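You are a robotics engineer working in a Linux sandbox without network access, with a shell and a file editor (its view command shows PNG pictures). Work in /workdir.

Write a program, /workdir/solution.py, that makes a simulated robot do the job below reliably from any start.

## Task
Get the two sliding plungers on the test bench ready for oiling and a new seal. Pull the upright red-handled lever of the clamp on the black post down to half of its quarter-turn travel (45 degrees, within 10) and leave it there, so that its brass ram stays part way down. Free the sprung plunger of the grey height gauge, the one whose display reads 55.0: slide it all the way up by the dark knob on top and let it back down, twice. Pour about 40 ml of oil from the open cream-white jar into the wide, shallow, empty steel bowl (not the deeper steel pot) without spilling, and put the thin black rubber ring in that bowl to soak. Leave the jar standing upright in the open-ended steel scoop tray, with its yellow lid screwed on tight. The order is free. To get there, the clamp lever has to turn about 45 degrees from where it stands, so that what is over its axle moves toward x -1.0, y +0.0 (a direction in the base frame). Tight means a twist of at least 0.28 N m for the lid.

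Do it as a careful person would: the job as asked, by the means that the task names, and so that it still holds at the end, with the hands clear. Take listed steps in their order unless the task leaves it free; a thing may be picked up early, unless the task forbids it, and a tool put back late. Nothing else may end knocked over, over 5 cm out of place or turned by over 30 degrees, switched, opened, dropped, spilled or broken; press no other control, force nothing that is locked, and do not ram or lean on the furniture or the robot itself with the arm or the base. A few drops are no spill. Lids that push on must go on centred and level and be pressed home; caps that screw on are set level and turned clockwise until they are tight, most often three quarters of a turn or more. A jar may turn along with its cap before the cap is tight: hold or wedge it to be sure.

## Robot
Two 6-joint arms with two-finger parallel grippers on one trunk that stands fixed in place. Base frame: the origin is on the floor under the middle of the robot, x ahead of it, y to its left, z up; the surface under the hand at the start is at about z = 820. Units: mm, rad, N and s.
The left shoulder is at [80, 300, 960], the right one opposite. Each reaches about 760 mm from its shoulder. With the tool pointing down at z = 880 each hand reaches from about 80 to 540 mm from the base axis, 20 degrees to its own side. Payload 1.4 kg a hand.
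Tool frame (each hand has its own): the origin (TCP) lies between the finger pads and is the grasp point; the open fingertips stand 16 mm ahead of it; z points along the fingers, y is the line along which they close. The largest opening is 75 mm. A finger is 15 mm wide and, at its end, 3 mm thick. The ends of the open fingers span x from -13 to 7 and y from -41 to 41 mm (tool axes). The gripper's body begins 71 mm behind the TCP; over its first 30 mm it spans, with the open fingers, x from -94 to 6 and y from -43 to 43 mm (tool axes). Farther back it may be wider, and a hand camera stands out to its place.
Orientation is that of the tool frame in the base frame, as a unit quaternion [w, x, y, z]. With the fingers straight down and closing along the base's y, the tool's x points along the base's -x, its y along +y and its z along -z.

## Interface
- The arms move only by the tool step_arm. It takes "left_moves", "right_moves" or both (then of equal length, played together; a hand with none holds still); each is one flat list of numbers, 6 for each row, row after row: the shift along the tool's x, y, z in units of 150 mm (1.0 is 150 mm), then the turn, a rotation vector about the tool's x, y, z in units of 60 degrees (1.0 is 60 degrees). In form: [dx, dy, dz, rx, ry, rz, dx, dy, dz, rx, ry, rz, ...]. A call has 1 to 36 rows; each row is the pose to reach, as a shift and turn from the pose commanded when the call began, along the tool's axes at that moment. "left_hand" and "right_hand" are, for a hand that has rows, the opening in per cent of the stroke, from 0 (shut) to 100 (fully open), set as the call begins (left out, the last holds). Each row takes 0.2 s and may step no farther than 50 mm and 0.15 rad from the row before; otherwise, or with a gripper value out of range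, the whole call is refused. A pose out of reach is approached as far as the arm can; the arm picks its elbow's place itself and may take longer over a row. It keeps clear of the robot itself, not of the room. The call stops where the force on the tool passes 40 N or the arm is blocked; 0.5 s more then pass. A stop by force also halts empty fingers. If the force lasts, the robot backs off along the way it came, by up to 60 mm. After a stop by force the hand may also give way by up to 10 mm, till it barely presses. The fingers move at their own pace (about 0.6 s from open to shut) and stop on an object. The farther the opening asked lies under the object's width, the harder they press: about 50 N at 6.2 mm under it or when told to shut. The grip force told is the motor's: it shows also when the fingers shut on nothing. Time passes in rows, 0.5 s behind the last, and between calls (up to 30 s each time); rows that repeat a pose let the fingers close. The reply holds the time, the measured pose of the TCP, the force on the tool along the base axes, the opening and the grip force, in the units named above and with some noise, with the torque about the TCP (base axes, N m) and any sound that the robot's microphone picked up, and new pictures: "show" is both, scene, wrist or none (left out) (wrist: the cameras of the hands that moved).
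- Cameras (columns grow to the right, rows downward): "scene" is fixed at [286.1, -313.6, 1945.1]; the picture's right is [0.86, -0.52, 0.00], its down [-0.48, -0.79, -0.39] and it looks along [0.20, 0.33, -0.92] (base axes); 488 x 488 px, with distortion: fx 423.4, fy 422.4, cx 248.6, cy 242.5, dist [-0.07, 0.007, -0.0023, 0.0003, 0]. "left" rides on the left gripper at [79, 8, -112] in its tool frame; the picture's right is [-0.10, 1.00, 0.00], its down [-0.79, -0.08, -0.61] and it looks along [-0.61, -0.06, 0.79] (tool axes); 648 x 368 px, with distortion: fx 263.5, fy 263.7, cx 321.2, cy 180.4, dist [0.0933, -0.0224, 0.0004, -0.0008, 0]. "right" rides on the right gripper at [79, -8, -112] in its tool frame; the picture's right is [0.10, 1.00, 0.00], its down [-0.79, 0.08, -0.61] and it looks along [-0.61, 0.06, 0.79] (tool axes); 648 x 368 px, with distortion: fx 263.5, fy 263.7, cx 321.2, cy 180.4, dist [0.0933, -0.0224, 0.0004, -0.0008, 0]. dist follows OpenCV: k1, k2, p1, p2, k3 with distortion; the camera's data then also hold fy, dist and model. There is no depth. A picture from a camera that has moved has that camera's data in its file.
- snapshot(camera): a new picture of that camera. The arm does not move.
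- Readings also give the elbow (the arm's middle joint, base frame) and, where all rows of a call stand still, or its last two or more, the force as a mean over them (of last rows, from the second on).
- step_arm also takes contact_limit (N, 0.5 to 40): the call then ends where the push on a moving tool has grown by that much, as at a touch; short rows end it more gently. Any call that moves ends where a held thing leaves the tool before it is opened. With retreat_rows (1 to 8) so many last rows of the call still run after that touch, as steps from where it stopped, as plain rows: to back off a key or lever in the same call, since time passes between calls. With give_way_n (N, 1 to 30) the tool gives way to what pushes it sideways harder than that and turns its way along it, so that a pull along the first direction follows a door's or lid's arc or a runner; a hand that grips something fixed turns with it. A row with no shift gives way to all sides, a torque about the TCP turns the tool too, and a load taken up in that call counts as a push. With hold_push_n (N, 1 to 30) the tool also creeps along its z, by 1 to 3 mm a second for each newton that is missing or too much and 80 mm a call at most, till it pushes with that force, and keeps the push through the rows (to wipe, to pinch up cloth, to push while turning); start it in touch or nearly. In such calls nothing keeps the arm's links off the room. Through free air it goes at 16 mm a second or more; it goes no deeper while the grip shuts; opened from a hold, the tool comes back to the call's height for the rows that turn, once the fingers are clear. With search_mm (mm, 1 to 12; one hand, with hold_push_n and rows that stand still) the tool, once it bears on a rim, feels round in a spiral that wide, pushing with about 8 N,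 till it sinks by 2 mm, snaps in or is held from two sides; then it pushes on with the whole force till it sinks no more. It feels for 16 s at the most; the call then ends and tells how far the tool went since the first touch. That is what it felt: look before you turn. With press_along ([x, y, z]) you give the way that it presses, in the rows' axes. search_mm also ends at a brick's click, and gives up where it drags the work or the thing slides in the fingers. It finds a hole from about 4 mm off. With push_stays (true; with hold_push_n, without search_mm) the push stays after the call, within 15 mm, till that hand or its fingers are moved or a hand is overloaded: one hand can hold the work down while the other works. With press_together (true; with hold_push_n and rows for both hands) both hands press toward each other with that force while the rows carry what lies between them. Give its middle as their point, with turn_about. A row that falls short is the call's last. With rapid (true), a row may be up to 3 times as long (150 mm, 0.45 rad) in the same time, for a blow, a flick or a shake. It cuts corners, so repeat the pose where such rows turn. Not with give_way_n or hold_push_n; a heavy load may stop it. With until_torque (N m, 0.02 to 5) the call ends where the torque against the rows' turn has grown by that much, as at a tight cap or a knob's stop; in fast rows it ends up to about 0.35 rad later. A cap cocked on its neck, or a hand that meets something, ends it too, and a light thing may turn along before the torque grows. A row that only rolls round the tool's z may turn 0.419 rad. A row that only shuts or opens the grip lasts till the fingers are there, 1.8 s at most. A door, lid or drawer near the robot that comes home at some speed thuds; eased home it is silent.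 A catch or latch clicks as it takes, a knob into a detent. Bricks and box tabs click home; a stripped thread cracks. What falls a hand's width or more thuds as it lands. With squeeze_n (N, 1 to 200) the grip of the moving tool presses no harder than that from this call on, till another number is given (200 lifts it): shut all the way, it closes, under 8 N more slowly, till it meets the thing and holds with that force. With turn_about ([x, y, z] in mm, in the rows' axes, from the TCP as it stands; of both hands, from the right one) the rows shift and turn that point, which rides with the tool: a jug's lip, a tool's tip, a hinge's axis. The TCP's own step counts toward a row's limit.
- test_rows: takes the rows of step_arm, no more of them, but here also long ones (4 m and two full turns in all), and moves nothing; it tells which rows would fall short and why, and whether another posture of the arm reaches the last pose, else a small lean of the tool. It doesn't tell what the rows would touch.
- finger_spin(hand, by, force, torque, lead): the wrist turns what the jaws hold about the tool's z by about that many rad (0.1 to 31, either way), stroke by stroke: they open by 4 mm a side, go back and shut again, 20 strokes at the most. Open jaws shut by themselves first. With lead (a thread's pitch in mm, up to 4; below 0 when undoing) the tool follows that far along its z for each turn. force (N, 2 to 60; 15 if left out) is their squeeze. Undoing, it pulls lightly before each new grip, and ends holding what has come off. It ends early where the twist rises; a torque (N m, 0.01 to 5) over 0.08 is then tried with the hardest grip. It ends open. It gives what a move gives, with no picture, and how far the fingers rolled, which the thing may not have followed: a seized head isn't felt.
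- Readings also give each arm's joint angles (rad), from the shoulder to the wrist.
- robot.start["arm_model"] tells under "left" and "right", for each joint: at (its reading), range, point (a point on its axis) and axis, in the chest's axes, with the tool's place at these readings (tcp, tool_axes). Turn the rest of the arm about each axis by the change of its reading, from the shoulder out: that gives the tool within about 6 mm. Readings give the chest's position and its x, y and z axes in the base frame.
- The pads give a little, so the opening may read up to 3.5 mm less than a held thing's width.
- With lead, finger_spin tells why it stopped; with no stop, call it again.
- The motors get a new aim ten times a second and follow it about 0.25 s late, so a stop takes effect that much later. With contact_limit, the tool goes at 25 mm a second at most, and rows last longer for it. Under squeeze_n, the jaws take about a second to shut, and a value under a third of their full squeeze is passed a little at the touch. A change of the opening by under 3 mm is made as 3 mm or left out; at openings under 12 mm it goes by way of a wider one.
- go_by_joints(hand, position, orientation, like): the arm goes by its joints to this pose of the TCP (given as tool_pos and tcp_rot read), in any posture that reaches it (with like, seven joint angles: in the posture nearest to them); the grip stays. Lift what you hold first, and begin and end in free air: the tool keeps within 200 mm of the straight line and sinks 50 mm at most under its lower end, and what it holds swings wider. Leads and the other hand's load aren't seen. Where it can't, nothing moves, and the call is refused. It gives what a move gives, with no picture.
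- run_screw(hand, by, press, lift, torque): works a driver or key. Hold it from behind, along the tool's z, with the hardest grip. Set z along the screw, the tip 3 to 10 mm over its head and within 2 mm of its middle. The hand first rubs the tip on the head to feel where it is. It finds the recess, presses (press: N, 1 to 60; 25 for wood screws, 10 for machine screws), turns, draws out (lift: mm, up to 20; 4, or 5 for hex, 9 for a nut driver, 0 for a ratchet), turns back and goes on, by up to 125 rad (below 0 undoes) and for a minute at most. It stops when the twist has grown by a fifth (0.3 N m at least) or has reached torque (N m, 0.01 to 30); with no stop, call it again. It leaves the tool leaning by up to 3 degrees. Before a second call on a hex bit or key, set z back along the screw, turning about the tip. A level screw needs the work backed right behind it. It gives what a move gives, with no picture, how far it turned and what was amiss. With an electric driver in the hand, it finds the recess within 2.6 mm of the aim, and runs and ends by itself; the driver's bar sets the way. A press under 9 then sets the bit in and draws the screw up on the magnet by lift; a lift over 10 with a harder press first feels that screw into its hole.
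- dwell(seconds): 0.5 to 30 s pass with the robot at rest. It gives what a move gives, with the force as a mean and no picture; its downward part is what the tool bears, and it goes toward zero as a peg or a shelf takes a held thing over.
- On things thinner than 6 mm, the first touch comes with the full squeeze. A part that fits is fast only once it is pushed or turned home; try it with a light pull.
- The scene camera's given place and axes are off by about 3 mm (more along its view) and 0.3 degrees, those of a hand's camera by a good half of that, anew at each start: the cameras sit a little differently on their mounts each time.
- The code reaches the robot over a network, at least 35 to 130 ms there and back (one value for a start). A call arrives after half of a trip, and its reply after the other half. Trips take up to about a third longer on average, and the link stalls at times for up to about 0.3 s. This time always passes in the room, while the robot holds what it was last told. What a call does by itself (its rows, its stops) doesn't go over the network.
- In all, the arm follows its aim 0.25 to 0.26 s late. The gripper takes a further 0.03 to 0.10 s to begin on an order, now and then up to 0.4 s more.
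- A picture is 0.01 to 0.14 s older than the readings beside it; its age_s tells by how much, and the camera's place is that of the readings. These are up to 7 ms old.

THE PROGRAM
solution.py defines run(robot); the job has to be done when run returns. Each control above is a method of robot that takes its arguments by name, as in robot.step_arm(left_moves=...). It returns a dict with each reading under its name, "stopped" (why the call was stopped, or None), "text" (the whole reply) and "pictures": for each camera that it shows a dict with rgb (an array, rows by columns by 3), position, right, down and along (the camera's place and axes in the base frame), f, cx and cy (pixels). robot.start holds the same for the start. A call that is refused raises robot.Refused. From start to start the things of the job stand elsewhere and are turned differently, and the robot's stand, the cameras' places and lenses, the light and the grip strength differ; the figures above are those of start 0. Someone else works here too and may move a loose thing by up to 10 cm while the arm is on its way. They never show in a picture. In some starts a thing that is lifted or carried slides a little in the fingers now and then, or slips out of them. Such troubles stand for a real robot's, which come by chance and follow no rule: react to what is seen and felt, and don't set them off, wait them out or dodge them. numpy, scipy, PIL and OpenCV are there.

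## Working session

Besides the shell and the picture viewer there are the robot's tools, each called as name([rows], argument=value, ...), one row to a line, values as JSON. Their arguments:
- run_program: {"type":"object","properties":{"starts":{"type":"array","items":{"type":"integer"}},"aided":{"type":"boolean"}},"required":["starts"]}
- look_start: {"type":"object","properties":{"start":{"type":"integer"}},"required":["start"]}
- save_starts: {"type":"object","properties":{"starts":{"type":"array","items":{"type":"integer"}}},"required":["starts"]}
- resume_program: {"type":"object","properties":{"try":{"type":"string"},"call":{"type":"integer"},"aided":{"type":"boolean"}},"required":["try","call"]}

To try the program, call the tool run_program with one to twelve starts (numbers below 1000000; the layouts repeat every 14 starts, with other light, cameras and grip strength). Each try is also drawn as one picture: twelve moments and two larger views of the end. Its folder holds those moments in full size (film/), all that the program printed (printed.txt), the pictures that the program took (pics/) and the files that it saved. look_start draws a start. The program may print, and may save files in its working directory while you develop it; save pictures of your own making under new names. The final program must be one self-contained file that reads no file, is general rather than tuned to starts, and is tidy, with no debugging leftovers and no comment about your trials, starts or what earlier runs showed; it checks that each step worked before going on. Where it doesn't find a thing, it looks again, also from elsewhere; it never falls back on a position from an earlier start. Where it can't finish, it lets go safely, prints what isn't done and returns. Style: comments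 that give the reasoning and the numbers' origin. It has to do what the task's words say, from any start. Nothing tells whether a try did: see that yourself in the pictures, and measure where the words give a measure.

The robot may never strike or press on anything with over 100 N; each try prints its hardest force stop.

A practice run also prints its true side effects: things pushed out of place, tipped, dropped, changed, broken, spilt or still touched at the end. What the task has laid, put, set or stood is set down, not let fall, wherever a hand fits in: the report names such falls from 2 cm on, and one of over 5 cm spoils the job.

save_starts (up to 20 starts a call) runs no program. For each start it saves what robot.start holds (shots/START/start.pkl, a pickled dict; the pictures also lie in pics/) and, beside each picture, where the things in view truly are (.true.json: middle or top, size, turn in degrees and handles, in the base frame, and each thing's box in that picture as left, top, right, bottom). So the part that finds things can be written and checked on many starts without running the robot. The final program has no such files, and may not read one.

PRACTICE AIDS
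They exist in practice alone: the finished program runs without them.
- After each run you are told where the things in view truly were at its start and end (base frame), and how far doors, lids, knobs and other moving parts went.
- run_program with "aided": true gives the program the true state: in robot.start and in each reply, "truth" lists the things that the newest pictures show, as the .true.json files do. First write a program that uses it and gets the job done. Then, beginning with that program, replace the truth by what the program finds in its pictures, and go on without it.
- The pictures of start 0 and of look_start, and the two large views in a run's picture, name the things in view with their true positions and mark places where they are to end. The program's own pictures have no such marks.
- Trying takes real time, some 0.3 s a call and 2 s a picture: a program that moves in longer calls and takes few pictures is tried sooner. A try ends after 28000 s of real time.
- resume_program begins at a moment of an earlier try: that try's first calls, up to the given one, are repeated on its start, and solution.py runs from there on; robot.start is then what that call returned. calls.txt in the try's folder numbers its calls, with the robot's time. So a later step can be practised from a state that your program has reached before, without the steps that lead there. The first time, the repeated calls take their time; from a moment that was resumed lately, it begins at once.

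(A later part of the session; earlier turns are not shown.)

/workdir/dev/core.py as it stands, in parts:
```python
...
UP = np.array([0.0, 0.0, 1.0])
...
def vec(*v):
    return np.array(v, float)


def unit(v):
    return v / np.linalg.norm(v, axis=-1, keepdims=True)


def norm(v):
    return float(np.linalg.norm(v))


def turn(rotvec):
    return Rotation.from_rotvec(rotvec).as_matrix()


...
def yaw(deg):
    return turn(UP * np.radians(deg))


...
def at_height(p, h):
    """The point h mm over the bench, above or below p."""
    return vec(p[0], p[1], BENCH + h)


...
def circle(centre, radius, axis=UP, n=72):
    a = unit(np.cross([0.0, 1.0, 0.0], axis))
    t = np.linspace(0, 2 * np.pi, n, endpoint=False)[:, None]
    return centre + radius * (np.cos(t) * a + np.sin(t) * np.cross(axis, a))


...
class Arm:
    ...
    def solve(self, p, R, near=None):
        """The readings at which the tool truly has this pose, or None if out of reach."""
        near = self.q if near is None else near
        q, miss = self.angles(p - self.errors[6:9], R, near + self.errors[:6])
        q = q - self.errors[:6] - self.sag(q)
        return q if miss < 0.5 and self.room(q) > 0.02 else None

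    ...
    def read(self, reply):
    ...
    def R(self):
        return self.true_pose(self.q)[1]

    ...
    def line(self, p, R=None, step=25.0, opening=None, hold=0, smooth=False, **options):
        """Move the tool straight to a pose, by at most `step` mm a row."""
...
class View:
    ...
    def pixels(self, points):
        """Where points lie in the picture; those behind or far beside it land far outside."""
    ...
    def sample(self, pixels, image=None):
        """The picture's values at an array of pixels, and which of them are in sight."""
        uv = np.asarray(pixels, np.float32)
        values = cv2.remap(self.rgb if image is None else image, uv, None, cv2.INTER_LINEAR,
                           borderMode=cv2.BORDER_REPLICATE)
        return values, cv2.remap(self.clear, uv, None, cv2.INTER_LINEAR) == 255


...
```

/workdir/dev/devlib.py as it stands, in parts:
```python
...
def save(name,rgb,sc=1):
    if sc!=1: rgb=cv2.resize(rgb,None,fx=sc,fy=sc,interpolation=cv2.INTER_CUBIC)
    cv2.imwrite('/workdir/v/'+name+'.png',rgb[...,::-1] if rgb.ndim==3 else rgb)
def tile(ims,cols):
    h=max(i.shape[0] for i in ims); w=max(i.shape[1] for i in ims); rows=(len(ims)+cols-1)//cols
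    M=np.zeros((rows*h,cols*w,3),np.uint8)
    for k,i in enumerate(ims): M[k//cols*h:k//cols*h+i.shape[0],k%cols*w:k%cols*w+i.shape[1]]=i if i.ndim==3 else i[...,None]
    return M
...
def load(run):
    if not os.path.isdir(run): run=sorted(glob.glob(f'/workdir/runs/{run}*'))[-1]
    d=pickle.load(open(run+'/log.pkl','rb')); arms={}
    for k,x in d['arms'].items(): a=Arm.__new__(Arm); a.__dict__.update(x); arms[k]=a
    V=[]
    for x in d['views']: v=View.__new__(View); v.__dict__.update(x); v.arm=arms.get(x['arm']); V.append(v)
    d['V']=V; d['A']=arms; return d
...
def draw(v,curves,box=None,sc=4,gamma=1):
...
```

View /workdir/v/a.png

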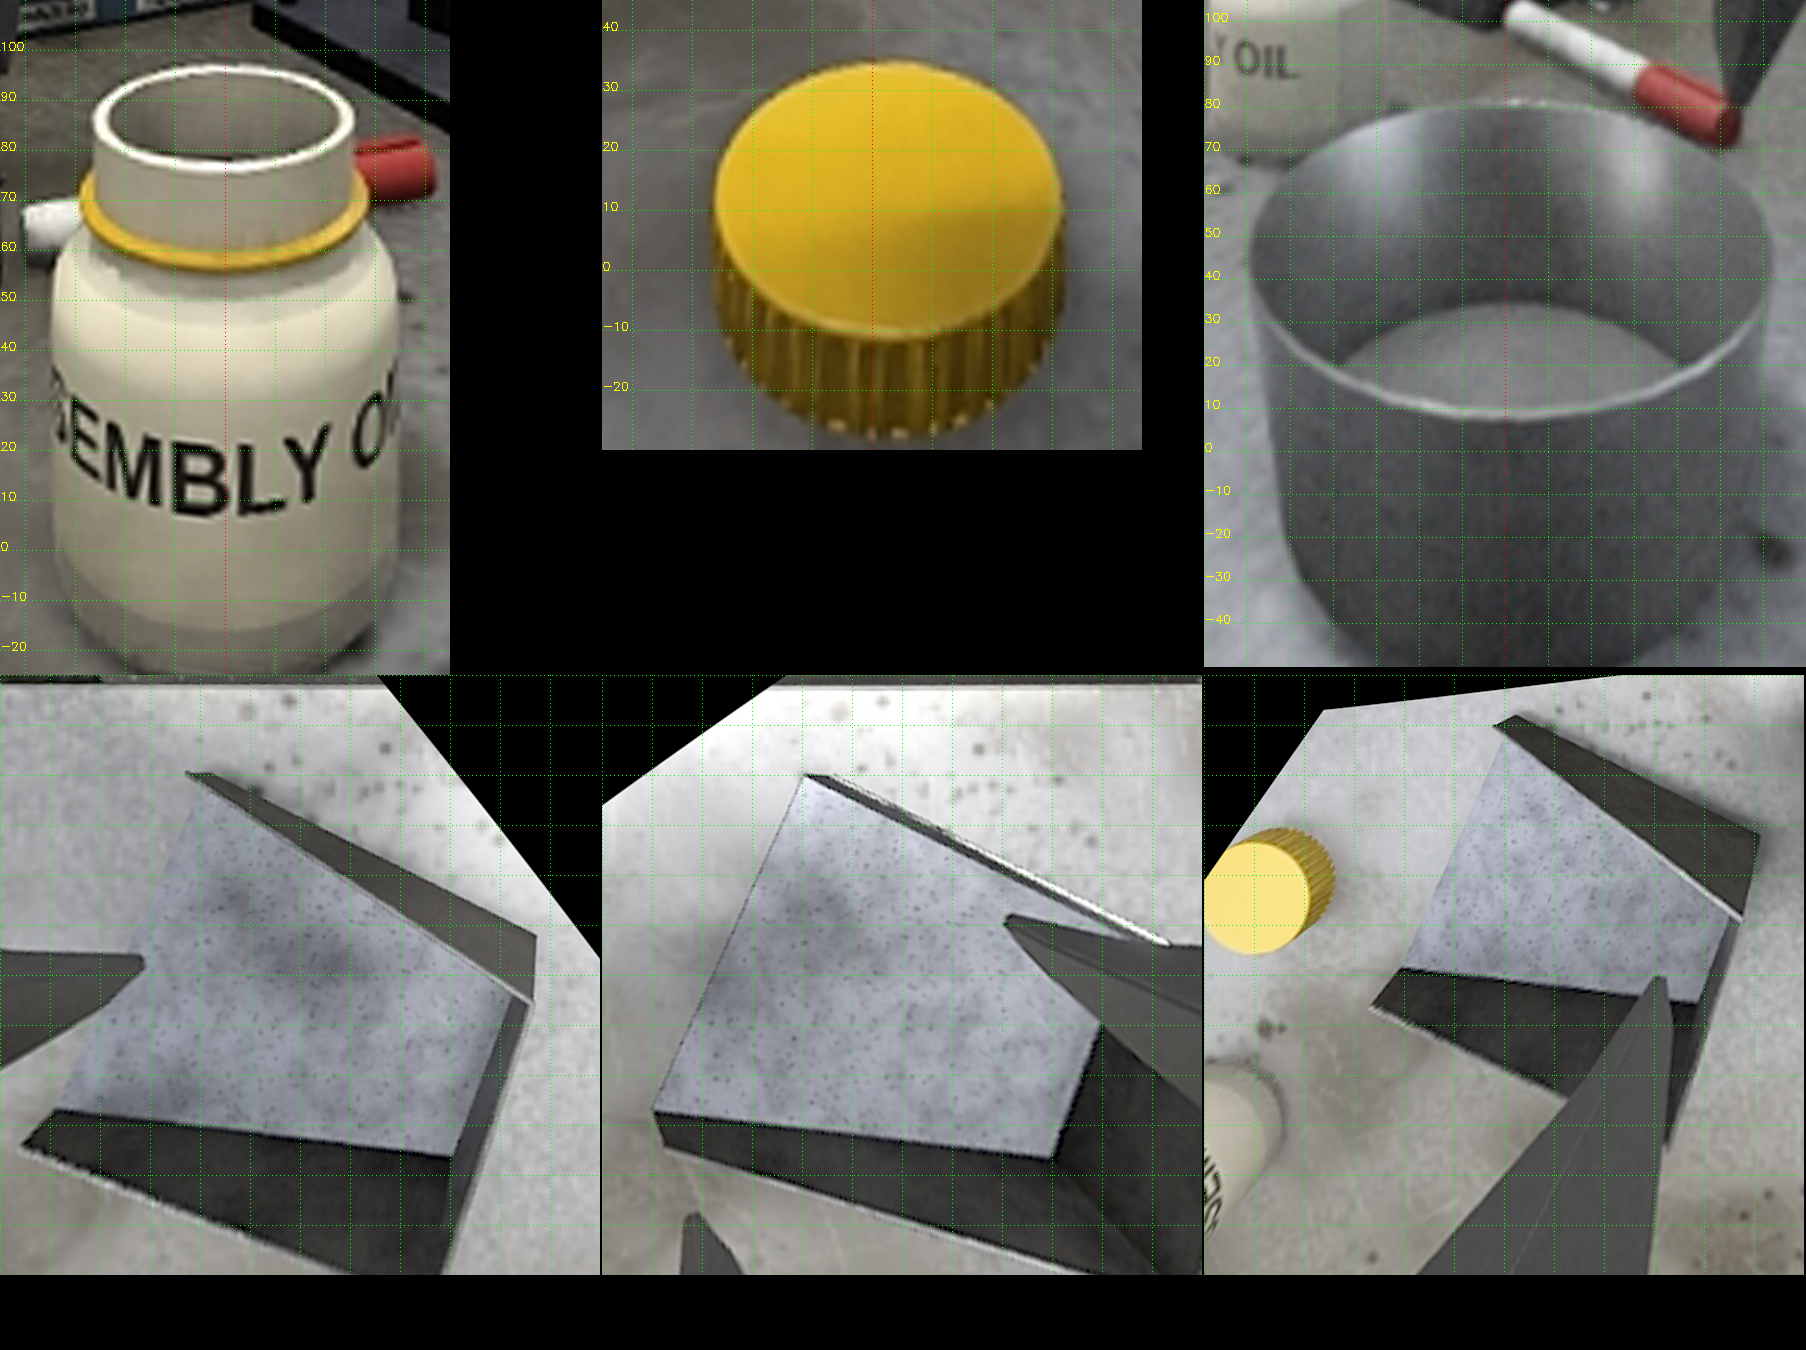

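```bash
cd /workdir/dev; cat > edges.py <<'E'

# -------------------------------------------------------------- finding edges

def tint(rgb, name):
    """One number for each pixel, little affected by exposure and colour cast."""
    r, g, b = np.moveaxis(rgb.astype(np.float32), -1, 0)
    if name == "yellow":
        return (np.minimum(r, 1.3 * g) - b) / (r + b + 30) * 2
    if name == "red":
        return (r - np.maximum(g, b)) / (r + 30) * 2
    return np.log((r + g + b) / 3 + 15)


def arc(view, centre, axis, radius, height, part="all", n=60):
    """Points, tangents and outward directions of a circle on a round thing: all of it,
    or the part that is near to or far from the camera."""
    middle = centre + height * axis
    points = circle(middle, radius, axis, n)
    outward = (points - middle) / radius
    facing = ((view.o - points) * outward).sum(1)
    keep = {"all": np.ones(n, bool), "near": facing > 0, "far": facing < 0}[part]
    return points[keep], np.cross(axis, outward[keep]), outward[keep]


def flanks(view, centre, axis, radius, low, high, n=12):
    """The same for the two straight sides of a cylinder's outline."""
    toward = view.o - centre - ((view.o - centre) @ axis) * axis
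    cos = min(1.0, radius / norm(toward))
    sides = [cos * unit(toward) + s * np.sqrt(1 - cos ** 2) * unit(np.cross(axis, toward)) for s in (-1, 1)]
    n = n if cos < 0.8 else 0       # from right above, no sides show
    outward = np.repeat(sides, n, axis=0)
    along = np.tile(np.linspace(low, high, n), 2)[:, None] * axis
    return centre + radius * outward + along, np.tile(axis, (2 * n, 1)), outward


def segment(a, b, outward, n=16):
    """The same for a straight edge, short of its corners."""
    points = a + np.linspace(0.06, 0.94, n)[:, None] * (b - a)
    return points, np.tile(unit(b - a), (n, 1)), np.tile(outward, (n, 1))


def find_edges(view, curve, name, kind, reach):
    """Look across a curve for an edge: a "fall" or "rise" outward, a "step" either way,
    or a "bright" or "dark" line. For the points in sight, returns them, their pixels'
    normals, how far off the edge lies (pixels) and how clear it is (0 to 1)."""
    points, tangents, outward = curve
    if len(points) == 0:
        return points, np.zeros((0, 2)), np.zeros(0), np.zeros(0)
    uv = view.pixels(points)
    along = unit(view.pixels(points + 0.2 * tangents) - uv + 1e-9)
    normal = along[:, ::-1] * [1, -1]
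    normal *= np.where(((view.pixels(points + 0.2 * outward) - uv) * normal).sum(1) < 0, -1, 1)[:, None]
    steps = np.arange(-2 * reach - 5, 2 * reach + 6) / 2
    strip = uv[:, None] + steps[:, None] * normal[:, None]
    samples = [view.sample(strip + d * along[:, None]) for d in (-1, 0, 1)]
    v = np.mean([tint(rgb, name) for rgb, _ in samples], axis=0)
    seen = samples[1][1][:, len(steps) // 2 - 5:len(steps) // 2 + 6].all(1)
    rise = v[:, 6:-2] - v[:, 2:-6]
    ridge = v[:, 4:-4] - (v[:, :-8] + v[:, 8:]) / 2
    answer = {"rise": rise, "fall": -rise, "step": np.abs(rise), "bright": ridge, "dark": -ridge}[kind]
    answer, steps = answer * samples[1][1][:, 4:-4], steps[4:-4]
    soft = np.maximum(answer, 0) / (np.abs(answer) + 0.1)
    best = (soft * np.exp(-0.25 * (steps / reach) ** 2))[:, 1:-1].argmax(1) + 1
    rows = np.arange(len(best))
    for _ in range(3):      # from the weighted choice, climb to the edge's own peak
        best = np.clip(best + np.array([answer[rows, best + d] for d in (-1, 0, 1)]).argmax(0) - 1,
                       1, len(steps) - 2)
    a, b, c = (answer[rows, best + d] for d in (-1, 0, 1))
    shift = steps[best] + 0.5 * np.clip((c - a) / np.maximum(2 * (2 * b - a - c), 1e-6), -1, 1)
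    clear = np.clip((b - 0.02) / 0.1, 0, 1)
    return points[seen], normal[seen], shift[seen], clear[seen]


def fit(views, edges, centre, axes, freedom, reaches=(6, 4, 2, 2)):
    """Move a thing's model until its edges lie on those in the pictures. `freedom` is how
    far it may be off: along the base's three axes (mm) and about them (degrees). Returns
    its place, its axes, the share of its edges in sight that were found, and their number."""
    scale = np.r_[freedom[:3], np.radians(freedom[3:])]
    x, start, start_axes = np.zeros(6), centre, axes
    for reach in reaches:
        J, shift, clear = [], [], []
        for view in views:
            for curve, name, kind in edges(view, centre, axes):
                points, normal, d, c = find_edges(view, curve, name, kind, reach)
                if len(points):
                    uv = view.pixels(points)
                    G = np.stack([((view.pixels(points + 0.1 * e) - uv) * normal).sum(1) / 0.1
                                  for e in np.eye(3)], 1)
                    J.append(np.hstack([G, np.cross(points - centre, G)]) * scale)
                    shift.append(d)
                    clear.append(c)
        if not J:
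            return centre, axes, 0.0, 0
        J, shift, clear = np.vstack(J), np.concatenate(shift), np.concatenate(clear)
        step = np.zeros(6)
        for width in (reach / 2, reach / 3, reach / 4, reach / 4):
            w = clear / (1 + ((shift - J @ step) / width) ** 2) ** 2
            step = np.linalg.solve(J.T @ (J * w[:, None]) + np.eye(6), J.T @ (w * shift) - x)
        x += step
        centre, axes = start + (x * scale)[:3], turn((x * scale)[3:]) @ start_axes
    return centre, axes, float((clear * (np.abs(shift - J @ step) < 1.0)).mean()), len(shift)
E
cat >> devlib.py <<'E'
exec(open('/workdir/dev/edges.py').read())
def shape_fit(views,edges,x0,sig,reaches=(4,3,2,2,2)):
    x=np.array(x0,float); sig=np.array(sig,float)
    for reach in reaches:
        J,S,C=[],[],[]
        for v in views:
            E=edges(v,x); D=[edges(v,x+np.eye(len(x))[k]*1e-4) for k in range(len(x))]
            for g,(cur,name,kind) in enumerate(E):
                if any(len(d[g][0][0])!=len(cur[0]) for d in D): continue
                p,n,s,c=find_edges(v,cur,name,kind,reach)
                if not len(p): continue
                idx=[np.flatnonzero((cur[0]==q).all(1))[0] for q in p]; uv=v.pixels(p)
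                J.append(np.stack([((v.pixels(d[g][0][0][idx])-uv)*n).sum(1)*1e4 for d in D],1)*sig); S.append(s); C.append(c)
        J,S,C=np.vstack(J),np.concatenate(S),np.concatenate(C); st=np.zeros(len(x))
        for wd in (reach/2,reach/3,reach/4,reach/4):
            w=C/(1+((S-J@st)/wd)**2)**2; st=np.linalg.solve(J.T@(J*w[:,None])+np.eye(len(x)),J.T@(w*S))
        x+=st*sig
    return x,float((C*(np.abs(S)<1)).mean())
E
cat > t9.py <<'E'
from devlib import *
d=load('006'); V=[v for v in d['V'] if v.arm and v.tag not in('knob','lever','park')]
near=lambda c,r=330:[v for v in V if norm(v.o-c)<r]
C=lambda x:at_height(x,0)
def jar(v,x):
    c=C(x); return [(arc(v,c,UP,x[2],x[3]),'grey','bright'),(arc(v,c,UP,x[4],x[5],'near'),'yellow','bright'),(flanks(v,c,UP,x[6],10,48),'grey','step')]
xj,q=shape_fit(near(vec(519,50,880)),jar,[520,53,25,88,27.5,71,34],[3]*7); print('jar',xj,q)
def lid(v,x):
    c=C(x); return [(arc(v,c,UP,x[2],x[3],'far'),'yellow','fall'),(arc(v,c,UP,x[4],0,'near'),'yellow','fall'),(arc(v,c,UP,x[5],x[3],'near'),'grey','fall')]
xl,q=shape_fit(near(vec(390,80,830)),lid,[391,83,29,15,29,29],[3]*6); print('lid',xl,q)
def bowl(v,x):
    c=C(x); return [(arc(v,c,UP,x[2],x[3]),'grey','bright'),(arc(v,c,UP,x[4],x[5],'far'),'grey','fall'),(arc(v,c,UP,x[6],0,'near'),'grey','rise')]
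xb,q=shape_fit(near(vec(462,-121,850)),bowl,[463,-118,59,55,50,3,52],[3]*7); print('bowl',xb,q)
def ring(v,x):
    c=C(x); return [(arc(v,c,UP,x[2],x[4]),'grey','rise'),(arc(v,c,UP,x[3],x[4]),'grey','fall')]
xr,q=shape_fit(near(vec(304,-89,820)),ring,[305,-86,15.5,12,2],[3]*5); print('ring',xr,q)
def tray(v,x):
    c=C(x); R=yaw(x[2]); L,wo,wb,Lt,wbt,hb,wot,ho,Lo=x[3:]
    p=lambda a,b,h:c+R@[a,b,h]; E=[(segment(p(-L,-wo,1),p(-L,wo,1),-R[:,0]),'grey','step'),(segment(p(L,-wb,1),p(L,wb,1),R[:,0]),'grey','step'),(segment(p(Lt,-wbt,hb),p(Lt,wbt,hb),UP),'grey','step')]
    for s in(-1,1): E+=[(segment(p(-L,s*wo,1),p(L,s*wb,1),s*R[:,1]),'grey','step'),(segment(p(-L,s*wot,ho),p(Lt,s*wbt,hb),UP),'grey','step')]
    return E
xt,q=shape_fit(near(vec(384,246,850)),tray,[392,250,74,76,73,47,80,50,70,75,15,0],[3]*12,(9,7,5,4,3,2,2,2)); print('tray',xt,q)
cur=lambda f,v,x:[e[0][0] for e in f(v,x)]
g=lambda t:[v for v in V if v.tag==t]
save('a',tile([draw(v,cur(f,v,x),sc=s,gamma=.7) for f,v,x,s in((jar,g('jar30')[0],xj,3),(bowl,g('bowl')[1],xb,2.5),(ring,g('lid')[0],xr,5),(tray,V[0],xt,2),(tray,V[1],xt,2),(tray,V[2],xt,2))],3))
E
python3 t9.py
```

```text
jar [521.5   51.47  24.45  87.51  26.87  70.43  33.94] 0.7738984227180481
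lid [392.64  80.89  29.23  13.45  28.33  28.34] 0.7922912240028381
bowl [ 468.09 -116.13   60.49   52.25   51.96   -2.4    55.13] 0.5695669054985046
ring [306.35 -85.34  15.39  12.26   3.74] 0.6668996214866638
tray [389.46 249.68  73.17  76.31  75.01  47.39  79.75  48.55  64.2   77.68  19.78   0.  ] 0.6776405572891235
```

View /workdir/v/a.png

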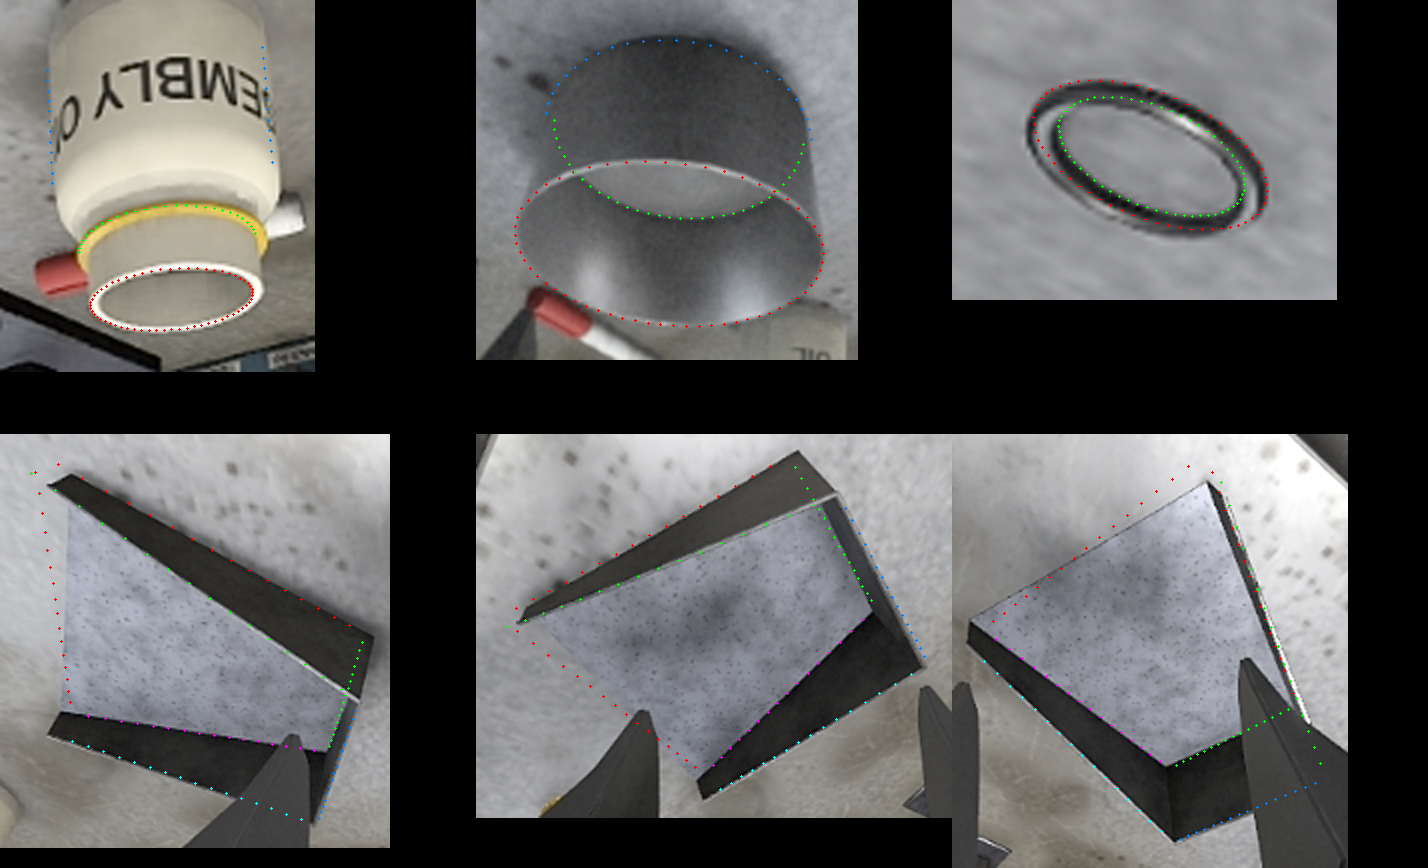

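```bash
cd /workdir; ls; ls dev; cat dev/core.py
```

```text
dev
dump.py
pics
runs
shots
solution.py
start0
v
base0.py
cam.py
core.py
devlib.py
e1.py
e2.py
e3.py
e4.py
edges.py
mont.py
sfm.py
sfm2.py
spy.py
survey.py
t1.py
t2.py
t3.py
t4.py
t5.py
t6.py
t7.py
t8.py
t9.py
import cv2
import numpy as np
from scipy.spatial.transform import Rotation

BENCH = 820.0                       # height of the bench top, from the task
UP = np.array([0.0, 0.0, 1.0])


class Trouble(Exception):
    """A step could not be done or could not be confirmed."""


# ------------------------------------------------------------------ geometry

def vec(*v):
    return np.array(v, float)


def unit(v):
    return v / np.linalg.norm(v, axis=-1, keepdims=True)


def norm(v):
    return float(np.linalg.norm(v))


def turn(rotvec):
    return Rotation.from_rotvec(rotvec).as_matrix()


def rotvec(R):
    return Rotation.from_matrix(R).as_rotvec()


def yaw(deg):
    return turn(UP * np.radians(deg))


def level(deg):
    """The level unit vector with this heading."""
    return yaw(deg)[:, 0]


def heading(v):
    return float(np.degrees(np.arctan2(v[1], v[0])))


def at_height(p, h):
    """The point h mm over the bench, above or below p."""
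    return vec(p[0], p[1], BENCH + h)


def aim(head, pitch, roll=0.0):
    """Tool axes for fingers with this heading and pitch (90 is straight down)."""
    return yaw(head) @ turn([0, np.radians(pitch - 90), 0]) @ np.diag([-1.0, 1, -1]) @ yaw(roll)


def as_axes(columns):
    u, _, v = np.linalg.svd(np.array(columns, float).T)
    return u @ v


def circle(centre, radius, axis=UP, n=72):
    a = unit(np.cross([0.0, 1.0, 0.0], axis))
    t = np.linspace(0, 2 * np.pi, n, endpoint=False)[:, None]
    return centre + radius * (np.cos(t) * a + np.sin(t) * np.cross(axis, a))


def ease(n):
    """n fractions up to 1 that start and end slowly, so that nothing sloshes."""
    return (1 - np.cos(np.pi * np.arange(1, n + 1) / n)) / 2


# ---------------------------------------------------------------------- arms

JOINTS = [0, 1, 3, 4, 5, 6]         # the third of the seven listed joints is fixed
# How far each joint trails its command because of friction (rad).
TRAIL = vec(3.5, 7, 6, 4.5, 5.5, 5.5) / 1000
# How far each joint yields to its load behind the motor's encoder (rad per N m).
FLEX = np.radians([0, 0.045, 0.22, 0.1, 1.1, 0])
LINK_KG = vec(1.47, 0.98, 0.47, 0.4, 0.7)      # rough masses, used only with FLEX
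# An arm's unknown errors and their likely sizes: six joint zeros, the place of its
# foot, and the shift and turn of the camera on its mount.
ARM_SIGMA = np.r_[np.radians([1.5, 1, 1, 4, 4, 4]), 12, 12, 5, 1.5, 1.5, 1.5, np.radians([0.2] * 3)]


class Arm:
    """One arm: its kinematics as read and as they truly are, and its latest state."""

    def __init__(self, robot, side):
        self.robot, self.side = robot, side
        self.out = 1 if side == "left" else -1      # sign of y on this arm's side
        model, chest = robot.start["arm_model"][side], vec(*robot.start["chest position"])
        self.zero = np.array(model["at"])[JOINTS]
        self.limits = np.array(model["range"])[JOINTS]
        self.points = np.array(model["point"])[JOINTS] + chest
        self.axes = unit(np.array(model["axis"])[JOINTS])
        self.tcp, self.tool = np.array(model["tcp"]) + chest, as_axes(model["tool_axes"])
        self.errors = np.zeros(len(ARM_SIGMA))
        self.lean = np.zeros(6)     # -1 to 1: which way each joint last dragged its friction
        self.read(robot.start)
        # Where the camera sits in the tool frame, by the readings.
        picture = robot.start["pictures"][side]
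        p, R = self.chain(self.q)[:2]
        self.eye = R.T @ (picture["position"] - p)
        self.eye_axes = R.T @ as_axes([picture[k] for k in ("right", "down", "along")])

    def chain(self, q):
        """The tool's pose and every joint's point and axis at the angles q."""
        R, t = np.eye(3), np.zeros(3)
        points, axes = np.empty((6, 3)), np.empty((6, 3))
        for i, step in enumerate(turn(self.axes * (q - self.zero)[:, None])):
            points[i], axes[i] = R @ self.points[i] + t, R @ self.axes[i]
            t, R = t + R @ (self.points[i] - step @ self.points[i]), R @ step
        return R @ self.tcp + t, R @ self.tool, points, axes

    def sag(self, q):
        """How far the joints yield to the arm's weight."""
        p, R, P, axes = self.chain(q)
        centres = np.vstack([(P[1:4] + P[2:5]) / 2, P[5], p + R @ [-44, 0, -90]])
        levers = (centres[None] - P[:, None]) / 1000
        beyond = np.arange(1, 6)[None] >= np.arange(6)[:, None]
        moments = np.cross((levers * (beyond * LINK_KG)[..., None]).sum(1), -9.81 * UP)
        return FLEX * (axes * moments).sum(1)

    def true_pose(self, q):
        p, R = self.chain(q + self.errors[:6] + self.sag(q))[:2]
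        return p + self.errors[6:9], R

    def angles(self, p, R, q):
        """Angles near q at which the ideal arm has this pose, and the miss in mm."""
        for _ in range(40):
            now, axes_now, P, axes = self.chain(q)
            miss = np.r_[(p - now) / 200, rotvec(R @ axes_now.T)]
            if np.abs(miss).max() < 5e-5:
                break
            J = np.vstack([np.cross(axes, now - P).T / 200, axes.T])
            step = np.linalg.solve(J.T @ J + 1e-3 * np.eye(6), J.T @ miss)
            q = np.clip(q + step * min(1, 0.4 / np.abs(step).max()),
                        self.limits[:, 0] - 0.1, self.limits[:, 1] + 0.1)
        return q, 200 * norm(miss)

    def solve(self, p, R, near=None):
        """The readings at which the tool truly has this pose, or None if out of reach."""
        near = self.q if near is None else near
        q, miss = self.angles(p - self.errors[6:9], R, near + self.errors[:6])
        q = q - self.errors[:6] - self.sag(q)
        return q if miss < 0.5 and self.room(q) > 0.02 else None

    def room(self, q):
        """Distance to the nearest joint limit; a straight elbow counts as one, 0.3 rad early."""
        low = self.limits[:, 0] + [0, 0, 0.3, 0, 0, 0]
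        return float(np.minimum(q - low, self.limits[:, 1] - q).min())

    def read(self, reply):
        w, x, y, z = reply[self.side + "_tcp_rot"]
        self.q = self.angles(vec(*reply[self.side + "_tool_pos"]),
                             Rotation.from_quat([x, y, z, w]).as_matrix(),
                             np.array(reply[self.side + "_joint angles"])[JOINTS])[0]
        self.force = vec(*reply.get(self.side + "_mean force", reply[self.side + "_force"]))
        self.torque = vec(*reply[self.side + "_torque"])
        self.opening = reply[self.side + "_opening"]
        self.squeeze = reply[self.side + "_gripper_force"]

    @property
    def p(self):
        return self.true_pose(self.q)[0]

    @property
    def R(self):
        return self.true_pose(self.q)[1]

    def facing(self, p):
        """The heading from this arm's foot to p: the one that keeps the wrist straight."""
        return heading(p - self.points[0])

    def play(self, qs, opening=None, **options):
        """Send the joints through the angles qs, one row each. Returns the last reply."""
        qs = list(qs)
        while True:
            part, qs = qs[:36], qs[36:]
            p0, R0 = self.chain(self.q + TRAIL * self.lean)[:2]
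            rows, before = [], self.q
            for q in part:
                # Lead each joint by its friction, in the direction in which it moves.
                moved = np.abs(q - before) > 0.0012
                self.lean = np.where(moved, np.sign(q - before), self.lean)
                before = np.where(moved, q, before)
                p, R = self.chain(before + TRAIL * self.lean)[:2]
                rows += [*(R0.T @ (p - p0) / 150), *(rotvec(R0.T @ R) / (np.pi / 3))]
            call = {self.side + "_moves": [float(v) for v in rows], **options}
            if opening is not None:
                call[self.side + "_hand"] = float(np.clip(opening / 0.75, 0, 100))
            reply = self.robot.step_arm(**call)
            self.read(reply)
            if reply["stopped"]:
                self.lean = np.zeros(6)     # a stop takes the command back to the tool
            if reply["stopped"] or not qs:
                return reply

    def follow(self, poses, near=None):
        """The angles for a list of poses, or None if one of them is out of reach."""
        qs = [self.q if near is None else near]
        for p, R in poses:
            qs.append(self.solve(p, R, qs[-1]))
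            if qs[-1] is None:
                return None
        return qs[1:]

    def line(self, p, R=None, step=25.0, opening=None, hold=0, smooth=False, **options):
        """Move the tool straight to a pose, by at most `step` mm a row."""
        p0, R0 = self.true_pose(self.q)
        w = np.zeros(3) if R is None else rotvec(R0.T @ R)
        n = max(norm(p - p0) / step, norm(w) / min(0.1, step / 150), 1)
        parts = ease(int(np.ceil(1.6 * n))) if smooth else np.linspace(0, 1, int(np.ceil(n)) + 1)[1:]
        qs = self.follow([(p0 + f * (p - p0), R0 @ turn(f * w)) for f in parts])
        if qs is None:
            raise Trouble(f"the {self.side} hand cannot reach {np.round(p)}")
        return self.play(qs + qs[-1:] * hold, opening, **options)

    def sweep(self, q, start=None, step=35.0):
        """Evenly spaced angles from `start` to q, within the limits for a row."""
        start = self.q if start is None else start
        poses = [self.chain(start + f * (q - start))[:2] for f in np.linspace(0, 1, 9)]
        worst = max(max(norm(b[0] - a[0]) / step, norm(rotvec(a[1].T @ b[1])) / 0.105)
                    for a, b in zip(poses, poses[1:]))
        n = max(1, int(np.ceil(8 * worst)))
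        return [start + (q - start) * i / n for i in range(1, n + 1)]

    def settle(self, p, R, within=1.0, tries=5):
        """Nudge the sticky joints until the tool is this near the pose."""
        for _ in range(tries):
            if norm(self.p - p) < within and norm(rotvec(self.R.T @ R)) < 0.012 * within:
                break
            self.line(p, R)

    def grip(self, opening, rows=4, **options):
        return self.play([self.q] * rows, opening, **options)

    def look(self):
        """A new picture from this hand's camera."""
        return View(self.robot.snapshot(camera=self.side)["pictures"][self.side], self)


# ------------------------------------------------------------------- cameras

SCENE_SIGMA = np.r_[3, 3, 5, np.radians([0.3] * 3)]     # the task's figures


def finger_corners(opening, side):
    """Corners of one finger in the tool frame: a thin tip that widens to a broad root."""
    y = opening / 2
    return np.array([[x, side * (y + dy), z] for x, dy, z in [
        (7, 0, 16), (7, 3, 16), (-9, 0, 16), (-9, 3, 16),
        (7, 0, -60), (7, 24, -60), (-70, 0, -60), (-70, 24, -60)]])


class View:
    """A picture with its camera. A hand's picture also knows the posture it was taken in."""

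    def __init__(self, picture, arm=None, errors=None):
        self.rgb, self.arm = picture["rgb"], arm
        self.K = np.array([[picture["f"], 0, picture["cx"]],
                           [0, picture.get("fy", picture["f"]), picture["cy"]], [0, 0, 1.0]])
        self.dist = np.array(picture.get("dist", np.zeros(5)), float)
        self.given = (np.array(picture["position"], float),
                      as_axes([picture[k] for k in ("right", "down", "along")]))
        self.clear = np.full(self.rgb.shape[:2], 255, np.uint8)     # 0 where the own hand is
        if arm:
            R = self.given[1] @ arm.eye_axes.T
            self.q = arm.angles(self.given[0] - R @ arm.eye, R, arm.q)[0]
            self.bent = self.q + arm.sag(self.q)
            self.o, self.R = arm.eye, arm.eye_axes
            for side in (-1, 1):
                hull = cv2.convexHull(self.pixels(finger_corners(arm.opening, side)).astype(np.int32))
                cv2.fillConvexPoly(self.clear, hull, 0)
            self.clear[int(self.pixels(vec(7, 0, -60))[0, 1]):] = 0
            self.clear = cv2.erode(self.clear, np.ones((11, 11), np.uint8))
        self.place(arm.errors if arm else np.zeros(6) if errors is None else errors)

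    def pose(self, errors):
        """The camera's true place and axes, given its arm's or its own errors."""
        if not self.arm:
            return self.given[0] + errors[:3], turn(errors[3:]) @ self.given[1]
        p, R = self.arm.chain(self.bent + errors[:6])[:2]
        return (p + errors[6:9] + R @ (self.arm.eye + errors[9:12]),
                R @ turn(errors[12:]) @ self.arm.eye_axes)

    def place(self, errors):
        self.o, self.R = self.pose(errors)

    def pixels(self, points):
        """Where points lie in the picture; those behind or far beside it land far outside."""
        c = (np.atleast_2d(points) - self.o) @ self.R
        x = c[..., :2] / np.maximum(c[..., 2:], 1e-3)
        r2 = np.minimum((x ** 2).sum(-1, keepdims=True), 3.0)
        k1, k2, p1, p2, k3 = self.dist
        x = np.clip(x, -20, 20)
        u, v = x[..., :1], x[..., 1:]
        x = x * (1 + r2 * (k1 + r2 * (k2 + r2 * k3))) + np.concatenate(
            [2 * p1 * u * v + p2 * (r2 + 2 * u * u), p1 * (r2 + 2 * v * v) + 2 * p2 * u * v], -1)
        return x * self.K.diagonal()[:2] + self.K[:2, 2]

    def rays(self, pixels):
        """Unit directions in the base frame through these pixels."""
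        flat = cv2.undistortPointsIter(np.array(pixels, float).reshape(-1, 1, 2), self.K, self.dist,
                                       None, None, (cv2.TERM_CRITERIA_COUNT, 20, 0)).reshape(-1, 2)
        return unit(np.c_[flat, np.ones(len(flat))] @ self.R.T)

    def on_plane(self, pixels, z):
        rays = self.rays(pixels)
        return self.o + rays * (z - self.o[2]) / rays[:, 2:]

    def sample(self, pixels, image=None):
        """The picture's values at an array of pixels, and which of them are in sight."""
        uv = np.asarray(pixels, np.float32)
        values = cv2.remap(self.rgb if image is None else image, uv, None, cv2.INTER_LINEAR,
                           borderMode=cv2.BORDER_REPLICATE)
        return values, cv2.remap(self.clear, uv, None, cv2.INTER_LINEAR) == 255


def plan_grid(x0, x1, y0, y1, z, step=1.0):
    """Points of a level grid; x runs down its rows and y along them."""
    x, y = np.meshgrid(np.arange(x0, x1, step), np.arange(y0, y1, step), indexing="ij")
    return np.dstack([x, y, np.full(x.shape, float(z))])


# --------------------------------------------------------------- calibration

def bench_marks(view):
    """Speckles of the bench top in one picture: their places, descriptors and pixels."""
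    grid = plan_grid(180, 640, -450, 450, BENCH)
    rgb, seen = view.sample(view.pixels(grid))
    if view.arm:    # far parts are too blurred, and dark ones are not bench
        seen &= (np.linalg.norm(grid - view.o, axis=2) < 480) & (rgb.max(2) > 60)
    weight, grey = seen.astype(np.float32), np.log(rgb.mean(2, dtype=np.float32) + 10)

    def blur(sigma):
        return cv2.GaussianBlur(grey * weight, (0, 0), sigma) / (cv2.GaussianBlur(weight, (0, 0), sigma) + 1e-4)

    grain = np.clip(128 + 1200 * (blur(0.8) - blur(5)) * weight, 0, 255).astype(np.uint8)
    inside = cv2.erode(seen.astype(np.uint8), np.ones((9, 9), np.uint8))
    keys, descriptors = cv2.SIFT_create(1500, contrastThreshold=0.02).detectAndCompute(grain, inside)
    if len(keys) < 20:
        return None
    places = grid[0, 0] + np.array([[k.pt[1], k.pt[0], 0] for k in keys])
    return places, descriptors, view.rays(view.pixels(places)) @ view.R


def shared_marks(a, b):
    """Camera-frame rays to the marks that two pictures share, or None."""
    apart = np.abs(a[0][:, None, :2] - b[0][None, :, :2]).max(2)
    unlike = (a[1] ** 2).sum(1)[:, None] + (b[1] ** 2).sum(1) - 2 * a[1] @ b[1].T
    unlike[apart > 90] = 1e9        # more than six degrees of error can shift a mark
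    best, second = np.partition(unlike, 1, axis=1)[:, :2].T
    i = np.flatnonzero((best < 0.75 ** 2 * second) & (second < 1e9))
    j = unlike[i].argmin(1)
    if len(i) < 15:
        return None
    H, agree = cv2.findHomography(a[0][i, :2], b[0][j, :2], cv2.RANSAC, 1.2)
    if H is None or len(set(j[agree.ravel() > 0])) < 15:
        return None
    keep = np.flatnonzero(agree)
    keep = keep[np.linspace(0, len(keep) - 1, min(40, len(keep))).astype(int)]
    return a[2][i[keep]], b[2][j[keep]]


def calibrate(views, arms):
    """Find the errors of both arms and of the scene camera that make all pictures agree on
    where the bench's speckles lie. Returns the scene camera's errors and, for each arm,
    how many of its pictures agree with others."""
    marks = [bench_marks(v) for v in views]
    pairs = [(i, j, shared_marks(marks[i], marks[j])) for i in range(len(views)) for j in range(i)
             if marks[i] and marks[j] and (views[i].arm or views[j].arm)]
    pairs = [pair for pair in pairs if pair[2]]
    if not pairs:
        return np.zeros(6), [0, 0]
    owner = [np.concatenate([[pair[k]] * len(pair[2][0]) for pair in pairs]) for k in (0, 1)]
    rays = [np.vstack([pair[2][k] for pair in pairs]) for k in (0, 1)]
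    sigma, n = np.r_[ARM_SIGMA, ARM_SIGMA, SCENE_SIGMA], len(ARM_SIGMA)
    share = {arms[0]: slice(0, n), arms[1]: slice(n, 2 * n), None: slice(2 * n, None)}
    # Each picture may also be a little off by itself: the joints have some play.
    play = np.r_[[0.6] * 3, np.radians([0.15] * 3)]

    def poses(x):
        return [v.pose((x * sigma)[share[v.arm]]) for v in views]

    def gaps(cameras, own):
        o = np.array([c[0] for c in cameras]) + own[:, :3] * play[:3]
        R = turn(own[:, 3:] * play[3:]) @ np.array([c[1] for c in cameras])
        hits = []
        for k, ray in zip(owner, rays):
            d = np.einsum("nij,nj->ni", R[k], ray)
            hits.append(o[k, :2] + d[:, :2] * ((BENCH - o[k, 2]) / d[:, 2])[:, None])
        # In proportion to the cameras' height, or sinking them all would shrink the gaps.
        return (hits[0] - hits[1]) * (nominal / (o[owner[0], 2] + o[owner[1], 2] - 2 * BENCH))[:, None]

    heights = np.array([v.given[0][2] - BENCH for v in views])
    nominal = heights[owner[0]] + heights[owner[1]]
    x, own = np.zeros(len(sigma)), np.zeros((len(views), 6))
    for k in range(14):
        cameras = poses(x)
        gap = gaps(cameras, own)
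        columns = [gaps(poses(x + d), own) - gap for d in 1e-3 * np.eye(len(x))]
        columns += [gaps(cameras, own + d.reshape(own.shape)) - gap for d in 1e-3 * np.eye(own.size)]
        J = np.array(columns).reshape(len(columns), -1).T / 1e-3
        miss = np.linalg.norm(gap, axis=1)
        weight = np.repeat(1 / (1 + (miss / max(1.0, 40 * 0.6 ** k)) ** 2), 2)
        step = np.linalg.solve(J.T @ (J * weight[:, None]) + np.eye(J.shape[1]),
                               J.T @ (weight * gap.ravel()) + np.r_[x, own.ravel()])
        x, own = x - step[:len(x)], own - step[len(x):].reshape(own.shape)
    errors = x * sigma
    for arm in arms:
        arm.errors = errors[share[arm]]
    for view in views:
        view.place(errors[share[view.arm]])
    good = np.bincount(np.concatenate([k[miss < 1.0] for k in owner]), minlength=len(views)) >= 40
    return errors[share[None]], [sum(g for g, v in zip(good, views) if v.arm is arm) for arm in arms]
```

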